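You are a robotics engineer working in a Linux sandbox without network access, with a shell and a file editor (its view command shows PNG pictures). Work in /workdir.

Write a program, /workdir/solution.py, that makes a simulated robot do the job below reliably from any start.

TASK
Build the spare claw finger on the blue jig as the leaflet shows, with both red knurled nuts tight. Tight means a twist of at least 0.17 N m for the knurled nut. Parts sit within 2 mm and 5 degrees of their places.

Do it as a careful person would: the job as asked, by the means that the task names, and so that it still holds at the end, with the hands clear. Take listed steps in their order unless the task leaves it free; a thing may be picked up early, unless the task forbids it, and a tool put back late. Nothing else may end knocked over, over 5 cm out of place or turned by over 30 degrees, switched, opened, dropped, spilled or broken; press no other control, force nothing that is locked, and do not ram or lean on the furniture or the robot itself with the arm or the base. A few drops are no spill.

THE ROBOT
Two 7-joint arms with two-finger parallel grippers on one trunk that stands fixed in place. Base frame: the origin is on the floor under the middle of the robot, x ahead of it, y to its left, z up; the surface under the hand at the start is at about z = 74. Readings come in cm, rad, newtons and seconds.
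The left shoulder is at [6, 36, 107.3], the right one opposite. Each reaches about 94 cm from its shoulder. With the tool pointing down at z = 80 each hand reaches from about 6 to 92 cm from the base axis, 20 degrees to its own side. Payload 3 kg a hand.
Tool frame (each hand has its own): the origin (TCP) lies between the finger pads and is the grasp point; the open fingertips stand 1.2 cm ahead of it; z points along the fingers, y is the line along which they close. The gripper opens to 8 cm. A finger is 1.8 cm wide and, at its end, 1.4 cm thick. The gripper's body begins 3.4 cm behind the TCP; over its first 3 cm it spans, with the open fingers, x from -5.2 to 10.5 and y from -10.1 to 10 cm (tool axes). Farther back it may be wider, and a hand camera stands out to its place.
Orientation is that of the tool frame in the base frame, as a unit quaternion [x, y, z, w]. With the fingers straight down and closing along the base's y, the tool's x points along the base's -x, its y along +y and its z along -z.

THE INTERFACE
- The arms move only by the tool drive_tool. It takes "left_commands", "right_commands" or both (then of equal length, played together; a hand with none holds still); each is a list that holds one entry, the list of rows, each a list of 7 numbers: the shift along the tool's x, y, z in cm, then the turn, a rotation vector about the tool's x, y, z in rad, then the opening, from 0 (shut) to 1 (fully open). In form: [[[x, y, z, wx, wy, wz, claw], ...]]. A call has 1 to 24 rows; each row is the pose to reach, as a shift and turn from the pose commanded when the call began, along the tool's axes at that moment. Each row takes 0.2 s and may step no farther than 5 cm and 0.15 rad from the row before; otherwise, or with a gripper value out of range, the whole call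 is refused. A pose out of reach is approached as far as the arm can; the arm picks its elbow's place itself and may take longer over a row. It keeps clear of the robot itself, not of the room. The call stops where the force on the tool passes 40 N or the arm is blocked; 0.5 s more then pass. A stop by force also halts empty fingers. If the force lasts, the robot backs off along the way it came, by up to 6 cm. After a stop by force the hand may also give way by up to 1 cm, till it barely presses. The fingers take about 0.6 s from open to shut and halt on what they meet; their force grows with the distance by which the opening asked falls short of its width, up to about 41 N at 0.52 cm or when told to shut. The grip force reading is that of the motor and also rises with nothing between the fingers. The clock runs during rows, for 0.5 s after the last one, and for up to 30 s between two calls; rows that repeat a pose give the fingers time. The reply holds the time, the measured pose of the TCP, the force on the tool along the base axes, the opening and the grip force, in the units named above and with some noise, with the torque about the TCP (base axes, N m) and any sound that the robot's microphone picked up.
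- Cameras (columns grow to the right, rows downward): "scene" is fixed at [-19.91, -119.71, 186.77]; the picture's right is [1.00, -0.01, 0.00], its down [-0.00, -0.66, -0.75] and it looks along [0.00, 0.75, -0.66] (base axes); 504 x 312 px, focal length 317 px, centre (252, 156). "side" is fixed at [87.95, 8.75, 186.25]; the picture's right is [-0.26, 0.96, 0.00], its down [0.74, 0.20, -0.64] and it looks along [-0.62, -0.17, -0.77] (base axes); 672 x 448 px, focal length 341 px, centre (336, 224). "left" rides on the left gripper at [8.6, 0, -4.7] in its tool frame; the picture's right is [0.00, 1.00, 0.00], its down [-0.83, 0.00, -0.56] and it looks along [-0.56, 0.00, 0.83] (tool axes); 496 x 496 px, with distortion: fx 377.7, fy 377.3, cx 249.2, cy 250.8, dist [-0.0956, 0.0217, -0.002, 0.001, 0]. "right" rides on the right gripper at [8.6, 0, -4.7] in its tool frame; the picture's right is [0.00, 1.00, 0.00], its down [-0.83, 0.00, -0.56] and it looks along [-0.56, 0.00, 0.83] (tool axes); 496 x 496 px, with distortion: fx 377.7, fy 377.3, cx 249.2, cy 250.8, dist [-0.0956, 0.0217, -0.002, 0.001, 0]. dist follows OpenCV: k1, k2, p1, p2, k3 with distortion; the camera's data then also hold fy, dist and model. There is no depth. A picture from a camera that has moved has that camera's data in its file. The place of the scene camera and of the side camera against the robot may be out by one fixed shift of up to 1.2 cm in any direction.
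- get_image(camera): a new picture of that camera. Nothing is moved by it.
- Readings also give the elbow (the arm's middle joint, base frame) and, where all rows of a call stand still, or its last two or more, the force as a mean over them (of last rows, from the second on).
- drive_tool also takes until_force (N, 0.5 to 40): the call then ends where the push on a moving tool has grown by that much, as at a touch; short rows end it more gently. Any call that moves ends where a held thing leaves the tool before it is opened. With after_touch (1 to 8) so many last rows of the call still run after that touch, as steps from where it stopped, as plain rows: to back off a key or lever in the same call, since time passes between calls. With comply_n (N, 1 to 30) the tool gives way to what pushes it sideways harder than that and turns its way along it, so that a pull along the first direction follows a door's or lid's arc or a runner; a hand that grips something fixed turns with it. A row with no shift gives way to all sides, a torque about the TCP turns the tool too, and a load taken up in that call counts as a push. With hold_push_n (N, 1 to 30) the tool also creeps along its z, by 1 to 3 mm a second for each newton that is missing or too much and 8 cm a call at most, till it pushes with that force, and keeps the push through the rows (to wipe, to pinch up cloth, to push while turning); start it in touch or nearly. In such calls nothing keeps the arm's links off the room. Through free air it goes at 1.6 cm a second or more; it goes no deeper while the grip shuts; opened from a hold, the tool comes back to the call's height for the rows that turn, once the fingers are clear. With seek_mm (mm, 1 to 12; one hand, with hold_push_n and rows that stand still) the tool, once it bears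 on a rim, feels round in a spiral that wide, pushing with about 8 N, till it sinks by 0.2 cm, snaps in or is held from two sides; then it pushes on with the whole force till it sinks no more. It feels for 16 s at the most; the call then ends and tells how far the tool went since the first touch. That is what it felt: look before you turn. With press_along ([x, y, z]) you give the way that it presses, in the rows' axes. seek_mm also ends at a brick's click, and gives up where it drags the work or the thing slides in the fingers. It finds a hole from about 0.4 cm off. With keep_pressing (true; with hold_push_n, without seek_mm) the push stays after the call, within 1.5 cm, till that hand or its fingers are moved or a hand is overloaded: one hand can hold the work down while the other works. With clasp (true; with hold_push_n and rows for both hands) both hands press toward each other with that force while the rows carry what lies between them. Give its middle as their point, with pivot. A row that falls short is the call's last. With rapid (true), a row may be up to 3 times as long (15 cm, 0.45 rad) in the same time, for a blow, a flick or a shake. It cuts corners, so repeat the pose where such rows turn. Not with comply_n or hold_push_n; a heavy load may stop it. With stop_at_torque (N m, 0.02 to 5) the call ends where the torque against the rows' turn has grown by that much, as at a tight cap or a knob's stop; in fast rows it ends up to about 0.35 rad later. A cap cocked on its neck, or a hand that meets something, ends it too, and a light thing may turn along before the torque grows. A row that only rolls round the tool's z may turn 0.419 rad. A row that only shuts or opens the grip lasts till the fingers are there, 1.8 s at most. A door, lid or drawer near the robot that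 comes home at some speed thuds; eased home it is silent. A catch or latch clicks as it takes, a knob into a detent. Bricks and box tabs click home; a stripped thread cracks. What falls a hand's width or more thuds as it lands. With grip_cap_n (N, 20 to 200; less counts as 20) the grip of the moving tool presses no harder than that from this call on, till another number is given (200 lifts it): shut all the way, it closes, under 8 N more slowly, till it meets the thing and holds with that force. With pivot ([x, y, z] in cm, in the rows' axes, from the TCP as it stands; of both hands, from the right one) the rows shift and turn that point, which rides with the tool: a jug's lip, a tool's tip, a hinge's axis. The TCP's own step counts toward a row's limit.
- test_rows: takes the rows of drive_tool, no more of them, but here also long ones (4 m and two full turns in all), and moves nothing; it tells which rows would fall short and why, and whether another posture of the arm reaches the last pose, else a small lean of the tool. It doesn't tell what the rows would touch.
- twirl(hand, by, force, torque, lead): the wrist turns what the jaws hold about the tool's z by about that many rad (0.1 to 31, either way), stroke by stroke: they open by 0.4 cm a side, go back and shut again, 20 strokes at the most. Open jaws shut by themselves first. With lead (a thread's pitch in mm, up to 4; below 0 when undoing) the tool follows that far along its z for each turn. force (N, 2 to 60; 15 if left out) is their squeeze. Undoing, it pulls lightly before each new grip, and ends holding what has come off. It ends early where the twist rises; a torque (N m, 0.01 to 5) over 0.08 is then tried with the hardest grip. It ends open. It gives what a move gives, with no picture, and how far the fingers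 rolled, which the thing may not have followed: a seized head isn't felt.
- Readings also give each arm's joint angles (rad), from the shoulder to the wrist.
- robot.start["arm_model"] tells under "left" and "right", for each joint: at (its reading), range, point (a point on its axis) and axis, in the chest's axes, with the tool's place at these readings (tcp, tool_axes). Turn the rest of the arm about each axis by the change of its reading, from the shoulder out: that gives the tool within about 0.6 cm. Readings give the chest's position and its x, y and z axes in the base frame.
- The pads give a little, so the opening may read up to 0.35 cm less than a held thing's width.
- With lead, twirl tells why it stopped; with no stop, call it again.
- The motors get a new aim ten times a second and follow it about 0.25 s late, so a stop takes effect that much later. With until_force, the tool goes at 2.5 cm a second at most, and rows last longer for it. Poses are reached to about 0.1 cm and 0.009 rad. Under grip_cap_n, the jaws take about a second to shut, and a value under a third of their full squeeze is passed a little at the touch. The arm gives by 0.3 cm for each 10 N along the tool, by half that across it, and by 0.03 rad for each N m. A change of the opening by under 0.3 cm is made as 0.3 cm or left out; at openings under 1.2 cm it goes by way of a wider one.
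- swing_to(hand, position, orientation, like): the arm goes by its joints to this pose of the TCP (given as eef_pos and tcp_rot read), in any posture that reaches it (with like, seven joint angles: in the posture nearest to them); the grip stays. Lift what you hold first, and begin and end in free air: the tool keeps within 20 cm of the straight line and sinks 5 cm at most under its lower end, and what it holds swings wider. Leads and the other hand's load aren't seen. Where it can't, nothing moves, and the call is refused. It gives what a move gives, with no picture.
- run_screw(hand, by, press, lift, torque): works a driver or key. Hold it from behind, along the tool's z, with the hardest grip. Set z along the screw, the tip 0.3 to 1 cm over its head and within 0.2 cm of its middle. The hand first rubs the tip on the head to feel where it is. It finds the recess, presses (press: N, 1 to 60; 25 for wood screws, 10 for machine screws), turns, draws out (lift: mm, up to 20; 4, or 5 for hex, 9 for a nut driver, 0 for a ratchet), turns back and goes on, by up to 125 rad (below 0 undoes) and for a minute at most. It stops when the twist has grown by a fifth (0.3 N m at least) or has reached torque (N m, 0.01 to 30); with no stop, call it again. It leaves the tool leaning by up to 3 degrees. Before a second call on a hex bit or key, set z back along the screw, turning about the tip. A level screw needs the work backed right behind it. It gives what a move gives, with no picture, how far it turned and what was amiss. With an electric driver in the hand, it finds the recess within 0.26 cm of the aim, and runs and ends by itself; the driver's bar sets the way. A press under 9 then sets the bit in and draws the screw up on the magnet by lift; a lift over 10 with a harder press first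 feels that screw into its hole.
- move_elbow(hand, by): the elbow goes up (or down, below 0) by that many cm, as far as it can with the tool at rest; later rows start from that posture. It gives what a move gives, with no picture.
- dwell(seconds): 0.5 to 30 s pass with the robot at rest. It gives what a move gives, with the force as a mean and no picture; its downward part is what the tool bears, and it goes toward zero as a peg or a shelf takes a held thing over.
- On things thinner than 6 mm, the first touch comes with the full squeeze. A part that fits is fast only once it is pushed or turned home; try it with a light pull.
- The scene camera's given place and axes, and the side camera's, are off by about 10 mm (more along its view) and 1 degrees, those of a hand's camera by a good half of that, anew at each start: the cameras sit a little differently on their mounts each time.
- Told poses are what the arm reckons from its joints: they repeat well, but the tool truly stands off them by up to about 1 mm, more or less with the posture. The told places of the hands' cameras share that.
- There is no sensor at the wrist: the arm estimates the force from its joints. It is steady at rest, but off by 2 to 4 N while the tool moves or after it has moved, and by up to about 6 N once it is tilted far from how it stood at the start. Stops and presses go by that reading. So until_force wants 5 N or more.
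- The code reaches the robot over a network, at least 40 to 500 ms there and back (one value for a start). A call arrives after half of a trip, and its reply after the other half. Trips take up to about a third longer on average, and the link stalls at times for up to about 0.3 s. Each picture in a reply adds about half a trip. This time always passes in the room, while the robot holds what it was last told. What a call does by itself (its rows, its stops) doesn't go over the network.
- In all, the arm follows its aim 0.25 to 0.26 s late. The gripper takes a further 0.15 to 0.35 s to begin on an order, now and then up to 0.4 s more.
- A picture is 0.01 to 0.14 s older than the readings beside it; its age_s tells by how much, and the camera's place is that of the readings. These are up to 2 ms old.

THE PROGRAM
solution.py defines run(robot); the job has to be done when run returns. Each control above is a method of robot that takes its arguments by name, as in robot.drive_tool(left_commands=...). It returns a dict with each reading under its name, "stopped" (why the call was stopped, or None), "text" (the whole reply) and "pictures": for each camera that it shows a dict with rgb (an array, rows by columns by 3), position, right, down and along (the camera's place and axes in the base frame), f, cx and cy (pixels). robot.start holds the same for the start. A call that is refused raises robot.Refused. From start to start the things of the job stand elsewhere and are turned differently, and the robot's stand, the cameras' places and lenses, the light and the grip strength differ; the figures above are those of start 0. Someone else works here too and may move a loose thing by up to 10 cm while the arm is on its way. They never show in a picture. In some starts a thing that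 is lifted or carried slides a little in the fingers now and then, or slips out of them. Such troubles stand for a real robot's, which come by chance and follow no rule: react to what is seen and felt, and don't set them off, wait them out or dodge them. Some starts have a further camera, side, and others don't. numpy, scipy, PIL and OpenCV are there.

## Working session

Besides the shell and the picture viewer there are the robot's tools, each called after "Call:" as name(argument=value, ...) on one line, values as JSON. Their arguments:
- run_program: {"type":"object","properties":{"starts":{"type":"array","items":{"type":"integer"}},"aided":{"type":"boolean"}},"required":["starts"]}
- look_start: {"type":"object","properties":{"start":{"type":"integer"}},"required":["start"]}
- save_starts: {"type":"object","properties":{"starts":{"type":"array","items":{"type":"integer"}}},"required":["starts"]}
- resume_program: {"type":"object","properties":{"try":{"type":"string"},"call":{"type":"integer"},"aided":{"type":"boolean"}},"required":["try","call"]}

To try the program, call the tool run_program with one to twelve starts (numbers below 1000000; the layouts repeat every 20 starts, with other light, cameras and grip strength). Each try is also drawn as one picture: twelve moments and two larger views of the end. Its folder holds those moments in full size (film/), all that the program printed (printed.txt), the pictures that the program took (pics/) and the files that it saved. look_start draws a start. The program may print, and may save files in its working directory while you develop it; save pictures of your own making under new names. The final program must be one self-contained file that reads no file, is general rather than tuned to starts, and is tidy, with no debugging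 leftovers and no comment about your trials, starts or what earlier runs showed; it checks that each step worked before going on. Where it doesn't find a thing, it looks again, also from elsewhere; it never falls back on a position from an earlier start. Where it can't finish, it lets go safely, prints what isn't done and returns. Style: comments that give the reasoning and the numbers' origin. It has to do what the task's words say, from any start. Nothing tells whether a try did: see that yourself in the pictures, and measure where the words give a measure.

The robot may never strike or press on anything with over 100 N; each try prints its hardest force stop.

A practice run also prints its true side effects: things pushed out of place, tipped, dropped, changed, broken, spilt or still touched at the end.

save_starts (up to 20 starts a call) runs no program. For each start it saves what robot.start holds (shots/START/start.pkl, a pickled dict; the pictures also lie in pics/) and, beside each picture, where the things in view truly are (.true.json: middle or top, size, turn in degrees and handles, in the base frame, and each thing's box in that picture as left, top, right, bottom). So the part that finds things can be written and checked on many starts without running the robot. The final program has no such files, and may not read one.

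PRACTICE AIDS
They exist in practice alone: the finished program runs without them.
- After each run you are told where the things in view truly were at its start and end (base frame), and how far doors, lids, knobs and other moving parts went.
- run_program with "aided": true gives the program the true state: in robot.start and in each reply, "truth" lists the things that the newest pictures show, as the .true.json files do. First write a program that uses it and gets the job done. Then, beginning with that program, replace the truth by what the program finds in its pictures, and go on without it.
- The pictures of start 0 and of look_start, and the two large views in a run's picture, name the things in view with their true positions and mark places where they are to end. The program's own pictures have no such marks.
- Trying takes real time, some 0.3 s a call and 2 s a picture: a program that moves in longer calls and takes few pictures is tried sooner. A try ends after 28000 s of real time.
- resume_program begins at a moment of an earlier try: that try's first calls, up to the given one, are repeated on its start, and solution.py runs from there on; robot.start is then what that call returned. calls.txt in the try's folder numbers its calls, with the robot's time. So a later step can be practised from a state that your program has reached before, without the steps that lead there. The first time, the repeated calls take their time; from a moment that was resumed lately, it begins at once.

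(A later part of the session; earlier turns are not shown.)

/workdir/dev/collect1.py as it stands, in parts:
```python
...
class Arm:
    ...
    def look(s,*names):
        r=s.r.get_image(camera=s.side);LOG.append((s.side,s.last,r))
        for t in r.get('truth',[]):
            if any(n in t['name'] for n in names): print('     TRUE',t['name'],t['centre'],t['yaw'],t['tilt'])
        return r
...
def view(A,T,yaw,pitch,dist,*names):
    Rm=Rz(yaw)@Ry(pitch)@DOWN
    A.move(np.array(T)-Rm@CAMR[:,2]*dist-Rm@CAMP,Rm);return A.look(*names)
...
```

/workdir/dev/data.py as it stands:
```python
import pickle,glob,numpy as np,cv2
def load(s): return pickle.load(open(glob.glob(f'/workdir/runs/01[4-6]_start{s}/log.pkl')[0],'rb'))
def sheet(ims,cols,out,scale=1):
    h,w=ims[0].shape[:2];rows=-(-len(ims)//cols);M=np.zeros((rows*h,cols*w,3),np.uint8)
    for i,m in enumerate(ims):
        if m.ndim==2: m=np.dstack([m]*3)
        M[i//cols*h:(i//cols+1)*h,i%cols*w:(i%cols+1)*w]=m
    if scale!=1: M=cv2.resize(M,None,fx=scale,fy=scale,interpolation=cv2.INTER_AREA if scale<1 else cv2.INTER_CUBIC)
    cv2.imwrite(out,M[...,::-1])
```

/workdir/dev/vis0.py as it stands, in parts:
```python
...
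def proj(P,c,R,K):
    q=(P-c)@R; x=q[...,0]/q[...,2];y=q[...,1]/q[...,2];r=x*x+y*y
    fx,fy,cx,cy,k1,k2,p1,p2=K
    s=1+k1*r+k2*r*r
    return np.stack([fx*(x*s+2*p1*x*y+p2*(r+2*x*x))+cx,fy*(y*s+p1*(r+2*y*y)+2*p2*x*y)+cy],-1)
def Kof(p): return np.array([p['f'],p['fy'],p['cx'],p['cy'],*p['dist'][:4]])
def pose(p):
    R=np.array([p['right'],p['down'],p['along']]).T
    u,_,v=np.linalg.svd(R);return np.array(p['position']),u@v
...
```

View /workdir/pics/a.png

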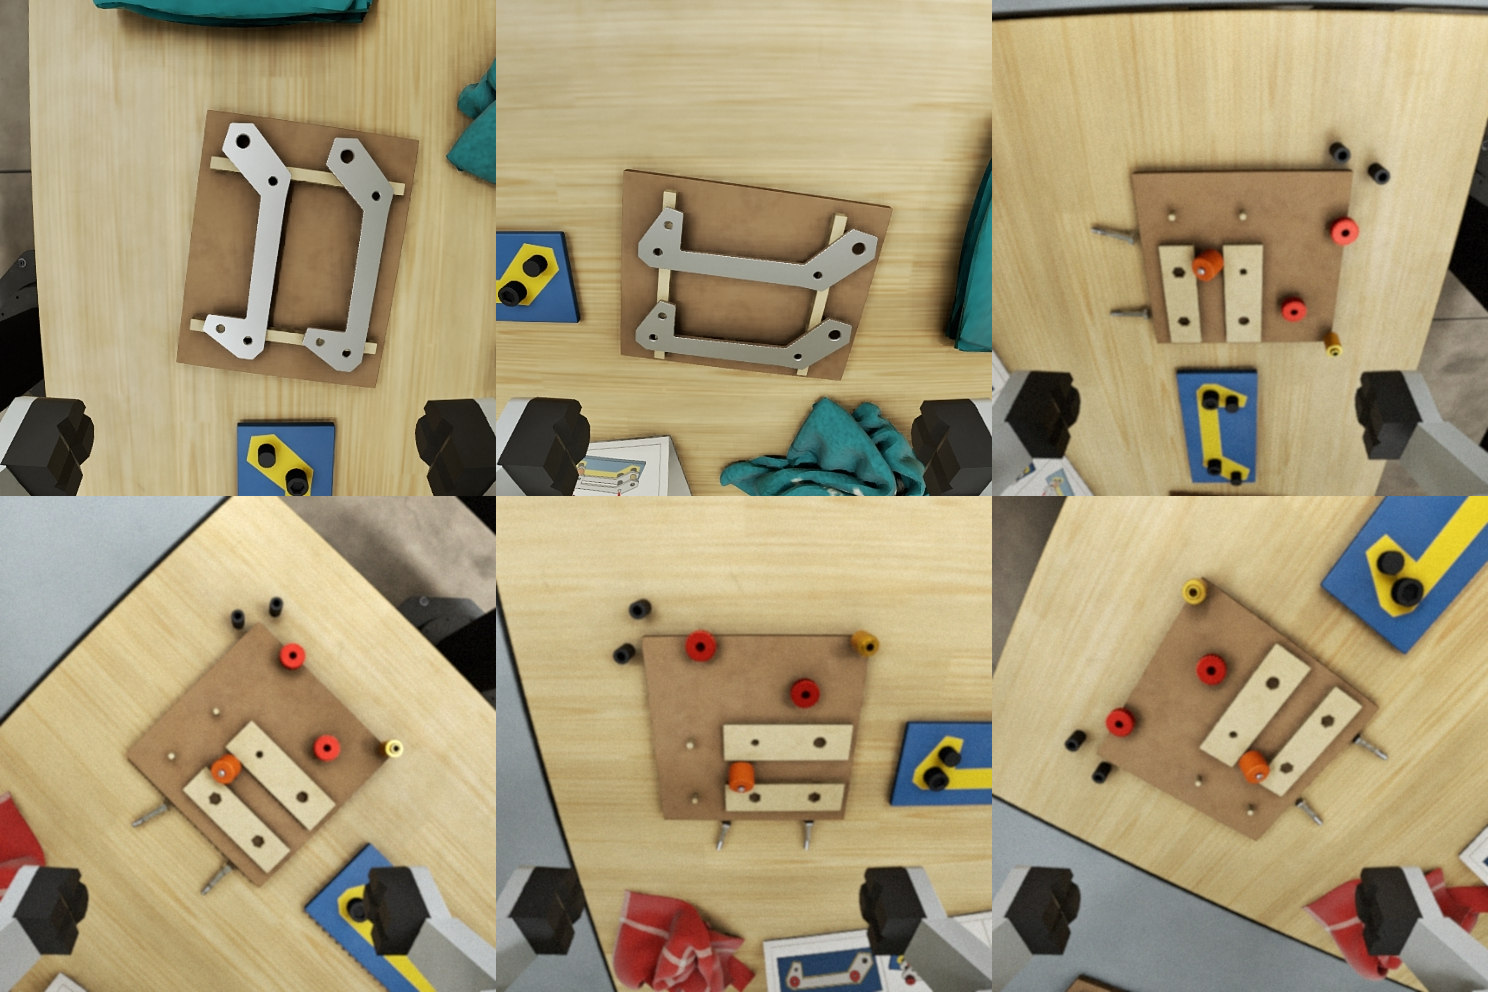

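```bash
cd /workdir/dev; cat > crops.py <<'EOF'
from data import *
from vis0 import *
import sys,re
kind=sys.argv[1];ims=[]
for s in range(20,40):
    D=load(s)
    for d in D:
        if d['tag'].startswith('close') and kind in d['tag']:
            P=np.array(eval(d['tag'][d['tag'].index('['):]));p=d['pic'];c,R=pose(p);u=proj(P,c,R,Kof(p)).round().astype(int)
            k=int(sys.argv[2]);im=cv2.copyMakeBorder(p['rgb'],200,200,200,200,cv2.BORDER_CONSTANT)
            im=im[u[1]+200-k:u[1]+200+k,u[0]+200-k:u[0]+200+k].copy();cv2.putText(im,str(s),(2,12),0,.4,(0,0,255));ims.append(im)
sheet(ims,int(sys.argv[3]),'/workdir/pics/a.png')
EOF
python crops.py bolt 72 10
```

```text
(no output)
```

View /workdir/pics/a.png

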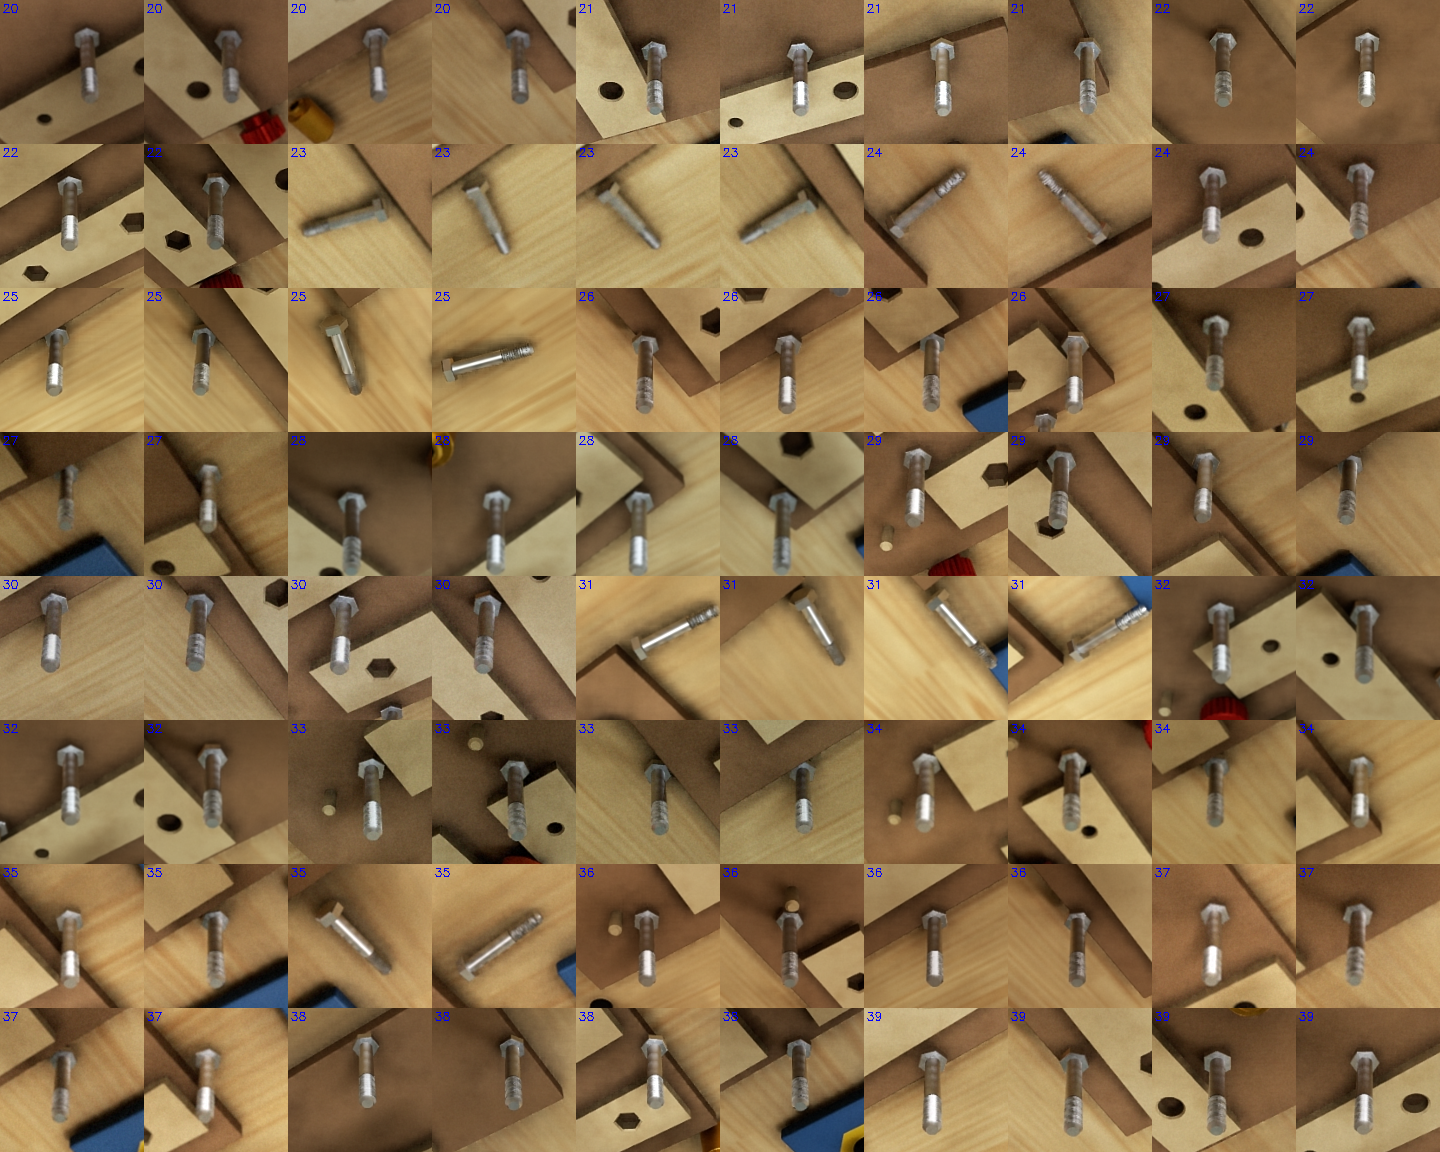

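```bash
cd /workdir/dev; python crops.py bushing 60 10; cp ../pics/a.png ../pics/b.png;  python crops.py roller 60 10; python -c "
import cv2,numpy as np
cv2.imwrite('/workdir/pics/b.png',np.vstack([cv2.imread('/workdir/pics/b.png'),cv2.imread('/workdir/pics/a.png')]))"; python crops.py nut 56 12;cp ../pics/a.png ../pics/c.png;  python crops.py spacer 42 16; python -c "
import cv2,numpy as np
cv2.imwrite('/workdir/pics/c.png',np.vstack([cv2.imread('/workdir/pics/c.png'),cv2.imread('/workdir/pics/a.png')]))"
```

```text
(no output)
```

View /workdir/pics/b.png

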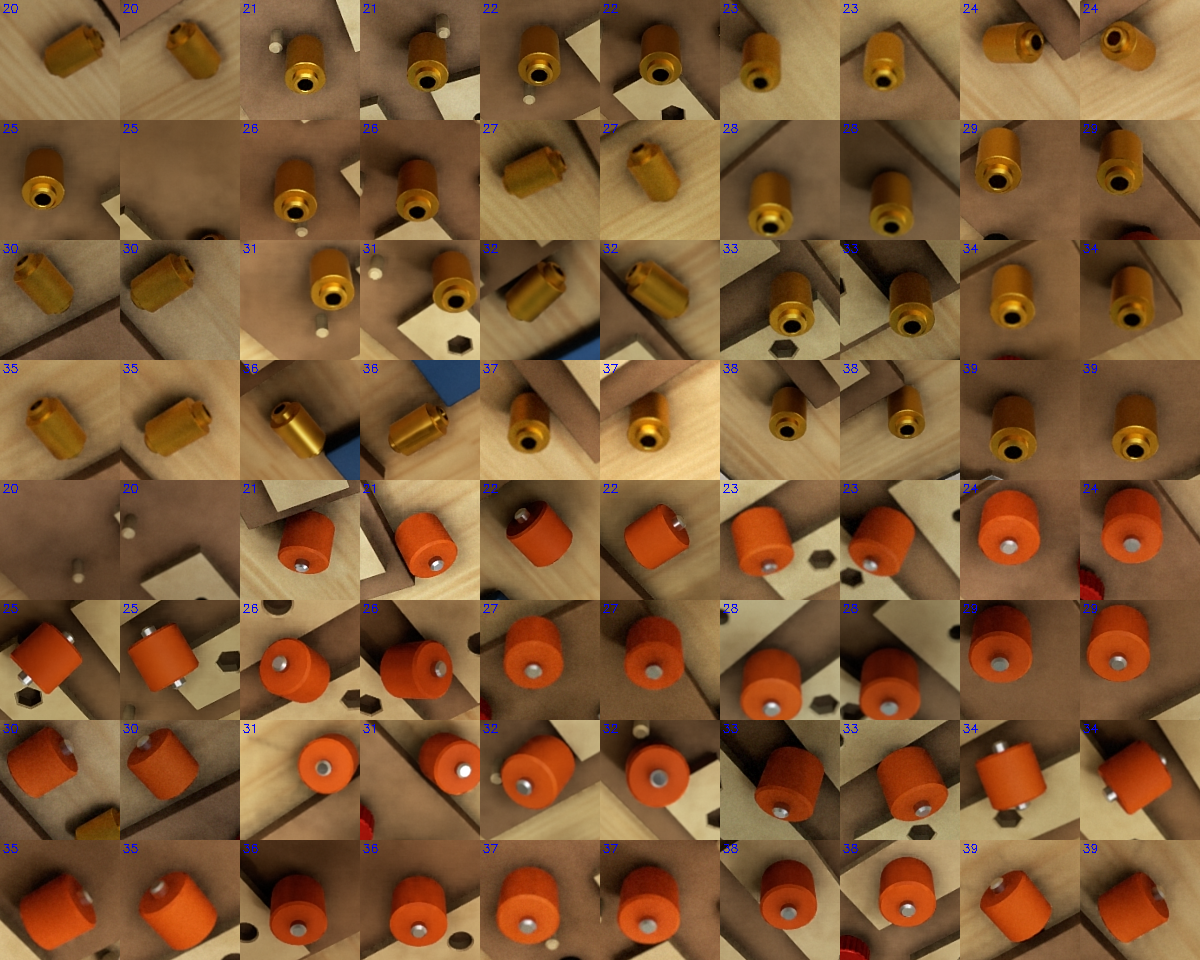

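View /workdir/pics/c.png

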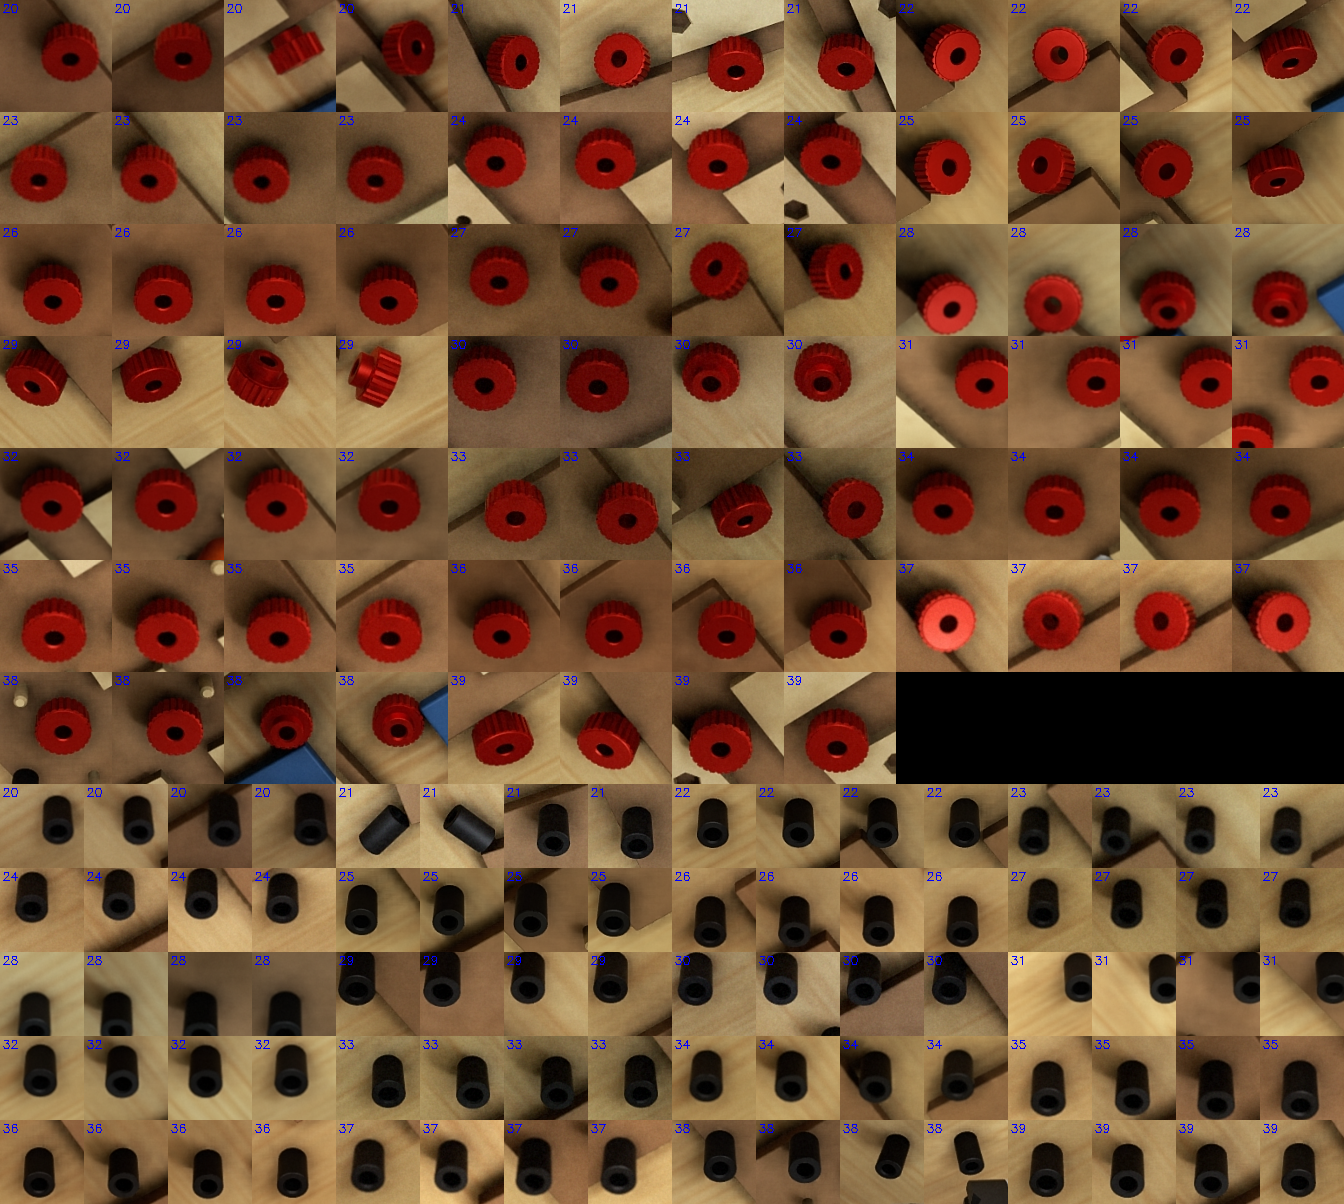

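```bash
cd /workdir/dev; cat t3.py; python - <<'EOF'
from data import *
from vis0 import *
for s in (20,23,31):
  for side in('left','right'):
    M=[]
    for d in load(s)[1:]:
        if d['side']!=side: continue
        c,R=pose(d['pic']);r=d['read'];T=Rot.from_quat(r[side+'_tcp_rot']).as_matrix();p=np.array(r[side+'_eef_pos'])
        Rn=np.array([[0,1,0],[-0.827,0,-0.562],[-0.562,0,0.827]]).T
        M.append([*(T.T@(c-p)),*Rot.from_matrix(T.T@R@Rn.T).as_rotvec()*1000])
    M=np.array(M);print(s,side,M.mean(0),M.std(0))
print(M[:12])
print({k:v for k,v in d['pic'].items() if k!='rgb'})
EOF
```

```text
from vis0 import *
log=pickle.load(open('runs/004_start3/log.pkl','rb'))
P=[l[2]['pictures']['right'] for l in log]
poly=(np.array([(-3.07,-7.55),(-2.72,-5.87),(0.35,-5.85),(0.15,3.75),(-3.38,6.85),(-2.97,9.25),(-1.0,9.5),(2.67,5.85),(2.5,3.9),(2.53,-8.48),(1.67,-9.6),(0.33,-9.6)])-[.12,-.45])*1.035
posts=np.array([[.9,-7.5,1.05],[1.0,5.75,1.05],[-1.5,-6.9,.82],[-1.7,8.5,.82]])
J=np.array([58.5,2,74])
K0=Kof(P[0])
def unpack(x):
    return x[:24].reshape(12,2),x[24:36].reshape(4,3),x[36:39],K0+np.r_[x[39],x[39],x[40:42],x[42],0,0,0],x[43:].reshape(-1,6)
rect=np.array([[-4.5,-11],[-4.5,11],[4.5,11],[4.5,-11]])
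def model(poly,posts,cj,sel=None):
    pts=[];nr=[];ty=[]
    for pl,t,st in ((poly,0,None),(rect,1,None)):
      for i in range(len(pl)):
        a,b=pl[i],pl[(i+1)%len(pl)];L=np.linalg.norm(b-a)
        n=NS[t][i];s=np.linspace(.2/L,1-.2/L,n)[:,None];d=(b-a)/L
        pts.append(np.c_[a+s*(b-a),np.full(n,1.0)]);nr.append(np.tile([-d[1],d[0],0],(n,1)));ty+=[t]*n
    a=np.linspace(0,2*np.pi,32,endpoint=False);N=np.stack([np.cos(a),np.sin(a),a*0],1)
    for x,y,r in posts:
        for z,t in ((1.0,2),(2.4,3)):
            pts.append(N*r+[x,y,z]);nr.append(N);ty+=[t]*32
    return np.vstack(pts),np.vstack(nr),np.array(ty)
NS=[[max(3,int(np.linalg.norm(pl[i]-pl[(i+1)%len(pl)])*3)) for i in range(len(pl))] for pl in (poly,rect)]
x=np.r_[poly.ravel(),posts.ravel(),np.zeros(7),np.zeros(6*len(P))]
def campose(i,d):
    c,R=pose(P[i]);c=c+R@np.array([0.45,-0.0,-0.75])
    return c+R@d[:3]-J,R@rv(d[3:]*.1)
feats=[]
for p in P:
    im=((p["rgb"]/255.)**2.2*255).astype(np.float32)
    feats.append([(im[...,0]+im[...,1])/2-im[...,2], im[...,2]-im[...,0],-im.max(2),-im.max(2)])
def hidden(pts,c,posts):
    h=np.zeros(len(pts),bool)
    for x_,y_,r in posts:
        for z in np.linspace(1,2.4,8):
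            s=(z-pts[:,2])/(c[2]-pts[:,2]);q=pts+s[:,None]*(c-pts)
            dd=np.hypot(q[:,0]-x_,q[:,1]-y_)
            own=np.abs(np.hypot(pts[:,0]-x_,pts[:,1]-y_)-r)<1e-6
            h|=(dd<r+.15)&~own
    return h
for it,k in enumerate([12,8,4,3,2,2,2,2]):
    poly,posts,bias,K,D=unpack(x);obs=[]
    pts,nr,ty=model(poly,posts,None)
    for i in range(len(P)):
        c,R=campose(i,D[i]);uv=proj(pts,c,R,K)
        tg=np.cross([0,0,1.],nr);t2=proj(pts+tg*.01,c,R,K)-uv;n=np.c_[t2[:,1],-t2[:,0]];n/=np.linalg.norm(n,axis=1)[:,None]
        n*=np.sign(((proj(pts+nr*.01,c,R,K)-uv)*n).sum(1))[:,None]
        fac=((c-pts)*nr).sum(1)
        ok=~hidden(pts,c,posts)&(uv.min(1)>6)&(uv.max(1)<489)&~((uv[:,1]>365)&(np.abs(uv[:,0]-248)>115))
        ok&=np.where(ty==1,fac<-.5,True)&np.where(ty==2,fac>1,True)&np.where(ty==3,fac<-1,True)
        if it<2: ok&=ty<2
        off=np.zeros(len(pts));g=off.copy()
        for t in range(4):
            m=ty==t;off[m],g[m]=edges(feats[i][t],uv[m],n[m],k)
        ok&=g>5
        obs.append((ok,uv+n*off[:,None],n))
    def res(x):
        poly,posts,bias,K,D=unpack(x);pts,nr,ty=model(poly,posts,None);o=[]
        for i,(ok,e,n) in enumerate(obs):
            c,R=campose(i,D[i]);o.append(((proj(pts[ok],c,R,K)-e[ok])*n[ok]).sum(1)+np.r_[bias,bias[2]][ty[ok]])
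        pr=(x-x0)[:43]*(1 if it>=2 else 1e3)
        return np.r_[np.concatenate(o),pr*.01]
    x0=x.copy()
    r=least_squares(res,x,loss='soft_l1',f_scale=.3,max_nfev=25,x_scale="jac");x=r.x
    print(it,len(r.fun),np.median(abs(r.fun)),r.fun.std())
poly,posts,bias,K,D=unpack(x)
print(poly,posts,bias,K-K0,D,sep='\n')
pickle.dump([campose(i,D[i]) for i in range(len(P))],open('/tmp/cp.pkl','wb'))
20 left [ 8.58   0.01  -4.76   0.055  0.232 -0.517] [0.039 0.035 0.026 1.179 1.149 1.024]
20 right [ 8.562  0.011 -4.731  0.28  -0.522 -0.498] [0.024 0.026 0.025 1.112 0.87  1.038]
23 left [ 8.614  0.008 -4.76  -0.651 -0.483 -0.356] [0.046 0.022 0.034 1.911 0.95  2.286]
23 right [ 8.572  0.011 -4.721  0.826 -0.425 -0.495] [0.039 0.022 0.03  1.294 1.776 2.077]
31 left [ 8.566 -0.012 -4.767  0.872  0.853  0.299] [0.034 0.033 0.021 1.222 0.947 1.197]
31 right [ 8.609 -0.024 -4.694 -1.302  0.59   0.22 ] [0.031 0.029 0.018 1.321 1.547 1.095]
[[ 8.57  -0.002 -4.71  -2.593  1.    -0.968]
 [ 8.595 -0.009 -4.66   0.291  1.168 -1.335]
 [ 8.625 -0.078 -4.678 -2.662  2.228  0.559]
 [ 8.688  0.051 -4.694  1.273 -1.753  2.892]
 [ 8.671  0.014 -4.67  -0.943 -1.52   0.573]
 [ 8.614 -0.021 -4.693 -2.189  0.296 -0.664]
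 [ 8.571 -0.031 -4.681 -2.72   1.833  0.171]
 [ 8.59   0.015 -4.72   0.258  3.474  0.24 ]
 [ 8.579  0.011 -4.697  0.388  0.904  1.45 ]
 [ 8.604 -0.054 -4.702 -2.501  0.766 -1.733]
 [ 8.635 -0.028 -4.713 -2.998  1.058 -0.295]
 [ 8.604 -0.053 -4.694 -1.385  0.817 -0.983]]
{'position': array([60.76, -0.64, 88.11]), 'right': array([ 0.576,  0.818, -0.002]), 'down': array([ 0.677, -0.475,  0.562]), 'along': array([ 0.458, -0.325, -0.827]), 'f': 377.7, 'cx': 249.2, 'cy': 250.8, 'fy': 377.3, 'dist': array([-0.096,  0.022, -0.002,  0.001,  0.   ]), 'model': 'radial', 'age_s': 0.023}
```

```bash
cd /workdir/dev; python -c "
from data import *
sheet([d['pic']['rgb'] for s in (21,28) for d in load(s) if d['tag'] in('cal',) and d['side']=='right'],4,'/workdir/pics/a.png',.8)
"
```

```text
(no output)
```

View /workdir/pics/a.png

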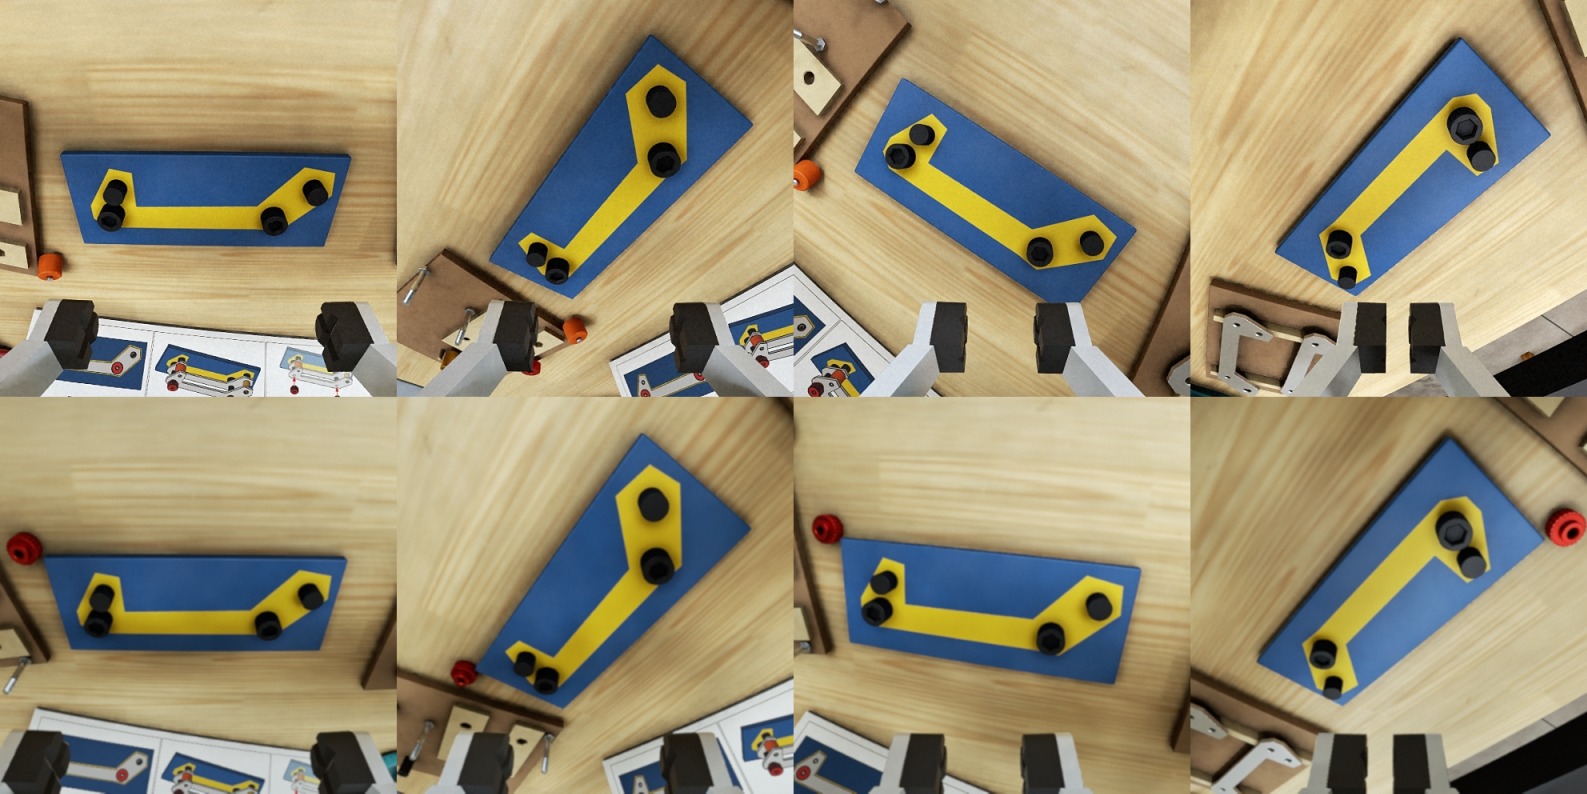

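```bash
mkdir -p /workdir/src; cd /workdir/src; cat > a_head.py <<'EOF'
import cv2
import numpy as np
from scipy.optimize import least_squares
from scipy.spatial.transform import Rotation

# ---------------------------------------------------------------------------
# Geometry. Lengths are in cm, angles in rad. A pose is (position, rotation).
# ---------------------------------------------------------------------------
UP = np.array([0.0, 0.0, 1.0])
DOWN = np.diag([-1.0, 1.0, -1.0])  # the tool with its fingers straight down
TABLE = 74.0

# A hand camera's nominal place in its tool frame (columns: right, down, along).
CAMERA_AT = np.array([8.6, 0.0, -4.73])
CAMERA_AXES = np.array([[0, 1, 0], [-0.827, 0, -0.562], [-0.562, 0, 0.827]]).T

# The jig, measured in hand-camera pictures. Its frame lies on the table under
# its middle, with y along its length. Outlines run clockwise seen from above.
JIG_TOP = 1.0
JIG_BLUE = np.array([(-4.5, -11), (-4.5, 11), (4.5, 11), (4.5, -11)])
JIG_YELLOW = np.array([
    (-3.314, -7.292), (-2.942, -5.607), (0.211, -5.609), (0.031, 4.304),
    (-3.609, 7.525), (-3.16, 9.977), (-1.12, 10.215), (2.611, 6.478),
    (2.399, 4.437), (2.402, -8.278), (1.504, -9.411), (0.154, -9.414)])
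POST_TOP = 2.4
SOCKETS = np.array([(0.8, -7.6), (1.0, 5.7)])
ROLLER_POST, BUSHING_POST = np.array([(-1.6, -6.9), (-1.8, 8.5)])


def turn(vector):
    return Rotation.from_rotvec(vector).as_matrix()


def turn_vector(rotation):
    return Rotation.from_matrix(rotation).as_rotvec()


def yawed(angle):
    return turn(UP * angle)


def unit(vector):
    return vector / (np.linalg.norm(vector, axis=-1, keepdims=True) + 1e-12)


def lifted(xy, z):
    xy = np.asarray(xy, float)
    return np.concatenate([xy, np.full(xy.shape[:-1] + (1,), z)], -1)


def placed(pose, points):
    """Points given in the pose's frame, in the frame that the pose is given in."""
    return np.asarray(points) @ pose[1].T + pose[0]


def local(pose, points):
    return (np.asarray(points) - pose[0]) @ pose[1]


def nudged(pose, step):
    """The pose after a shift (step[:3]) and a turn (step[3:]) in its own axes."""
    return pose[0] + pose[1] @ step[:3], pose[1] @ turn(step[3:6])


def rim(polygon, z, spacing=0.3):
    """Points along a clockwise polygon, clear of its corners, and their outward normals."""
    points, normals = [], []
    for a, b in zip(polygon, np.roll(polygon, -1, 0)):
        length = np.linalg.norm(b - a)
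        along = (b - a) / length
        for s in np.linspace(0.25, length - 0.25, max(2, int(length / spacing))):
            points.append(a + s * along)
            normals.append((-along[1], along[0]))
    return lifted(points, z), lifted(normals, 0)
EOF
cat > b_view.py <<'EOF'


# ---------------------------------------------------------------------------
# Pictures
# ---------------------------------------------------------------------------
class View:
    """A hand-camera picture with the pose of the camera and of the tool."""

    def __init__(self, picture, mount, opening):
        self.rgb = picture["rgb"].astype(np.float32)
        self.focal = np.array([picture["f"], picture.get("fy", picture["f"])])
        self.centre = np.array([picture["cx"], picture["cy"]])
        self.dist = np.array(picture.get("dist", np.zeros(5)), float)
        axes = np.array([picture["right"], picture["down"], picture["along"]]).T
        self.told = np.array(picture["position"], float), turn(turn_vector(axes))
        tool_axes = self.told[1] @ turn(turn_vector(CAMERA_AXES)).T
        self.tool = self.told[0] - tool_axes @ CAMERA_AT, tool_axes
        self.pose = nudged(self.told, mount)
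        self.opening = opening
        self.maps = {}

    def project(self, points, pose=None):
        q = local(pose or self.pose, points)
        depth = np.maximum(q[..., 2], 0.1)
        x, y = q[..., 0] / depth, q[..., 1] / depth
        k1, k2, p1, p2 = self.dist[:4]
        r2 = np.minimum(x * x + y * y, 2)  # the lens model holds only near the picture
        radial = 1 + k1 * r2 + k2 * r2 * r2
        bent = np.stack([x * radial + 2 * p1 * x * y + p2 * (r2 + 2 * x * x),
                         y * radial + 2 * p2 * x * y + p1 * (r2 + 2 * y * y)], -1)
        return bent * self.focal + self.centre

    def rays(self, pixels):
        """Unit directions, in the base frame, in which these pixels look."""
        xy = ((np.asarray(pixels, float) - self.centre) / self.focal).reshape(-1, 1, 2)
        xy = cv2.undistortPoints(xy, np.eye(3), self.dist).reshape(-1, 2)
        return unit(lifted(xy, 1) @ self.pose[1].T)

    def on_plane(self, pixels, z):
        rays = self.rays(pixels)
        return self.pose[0] + rays * ((z - self.pose[0][2]) / np.minimum(rays[:, 2:], -0.02))

    def __getitem__(self, name):
        if name not in self.maps:
            self.maps[name] = MAPS[name](self).astype(np.float32)
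        return self.maps[name]


def sample(image, pixels, outside=None):
    """Bilinear samples of an image at an array of pixel places."""
    grid = np.asarray(pixels, np.float32)
    if grid.size == 0:
        return np.zeros(grid.shape[:-1])
    flat = grid.reshape(-1, grid.shape[-2], 2)
    border = cv2.BORDER_REPLICATE if outside is None else cv2.BORDER_CONSTANT
    values = cv2.remap(image, flat, None, cv2.INTER_LINEAR, borderMode=border, borderValue=outside or 0)
    return values.reshape(grid.shape[:-1] + image.shape[2:])


def trace(view, name, points, normals, reach, least, along=None):
    """Where the map `name` falls off fastest near a model's edge points.

    Returns which points have such an edge, its pixels and its normals in the picture.
    """
    pixels = view.project(points)
    tangent = view.project(points + 0.01 * (np.cross(UP, normals) if along is None else along)) - pixels
    across = unit(tangent[:, ::-1] * (1, -1))
    across *= np.sign(((view.project(points + 0.01 * normals) - pixels) * across).sum(1))[:, None]
    steps = np.arange(-reach - 2, reach + 2.1, 0.5)
    line = pixels[:, None] + across[:, None] * steps[:, None]
    profile = sample(view[name], line)
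    fall, steps = profile[:, :-2] - profile[:, 2:], steps[1:-1]
    best = fall[:, 3:-3].argmax(1) + 3
    height = fall[np.arange(len(fall)), best]
    weight = np.clip(fall - 0.25 * height[:, None], 0, None) * (abs(steps - steps[best, None]) <= 2)
    found = pixels + across * ((weight @ steps) / (weight.sum(1) + 1e-9))[:, None]
    return (height > least) & (sample(view["clear"], found, 0) > 0.99), found, across
EOF
cd /workdir/dev; python - <<'EOF'
from data import *
import sys
ims=[]
for s in (21,31):
  for d in load(s):
    if d['tag']=='cal' and d['side']=='right':
        ims.append(cv2.resize(d['pic']['rgb'][330:],None,fx=1.5,fy=1.5,interpolation=cv2.INTER_CUBIC));print(d['read']['right_width'])
sheet(ims,2,'/workdir/pics/a.png')
EOF
```

```text
8.0
4.8
2.42
0.82
7.99
4.79
2.41
0.82
```

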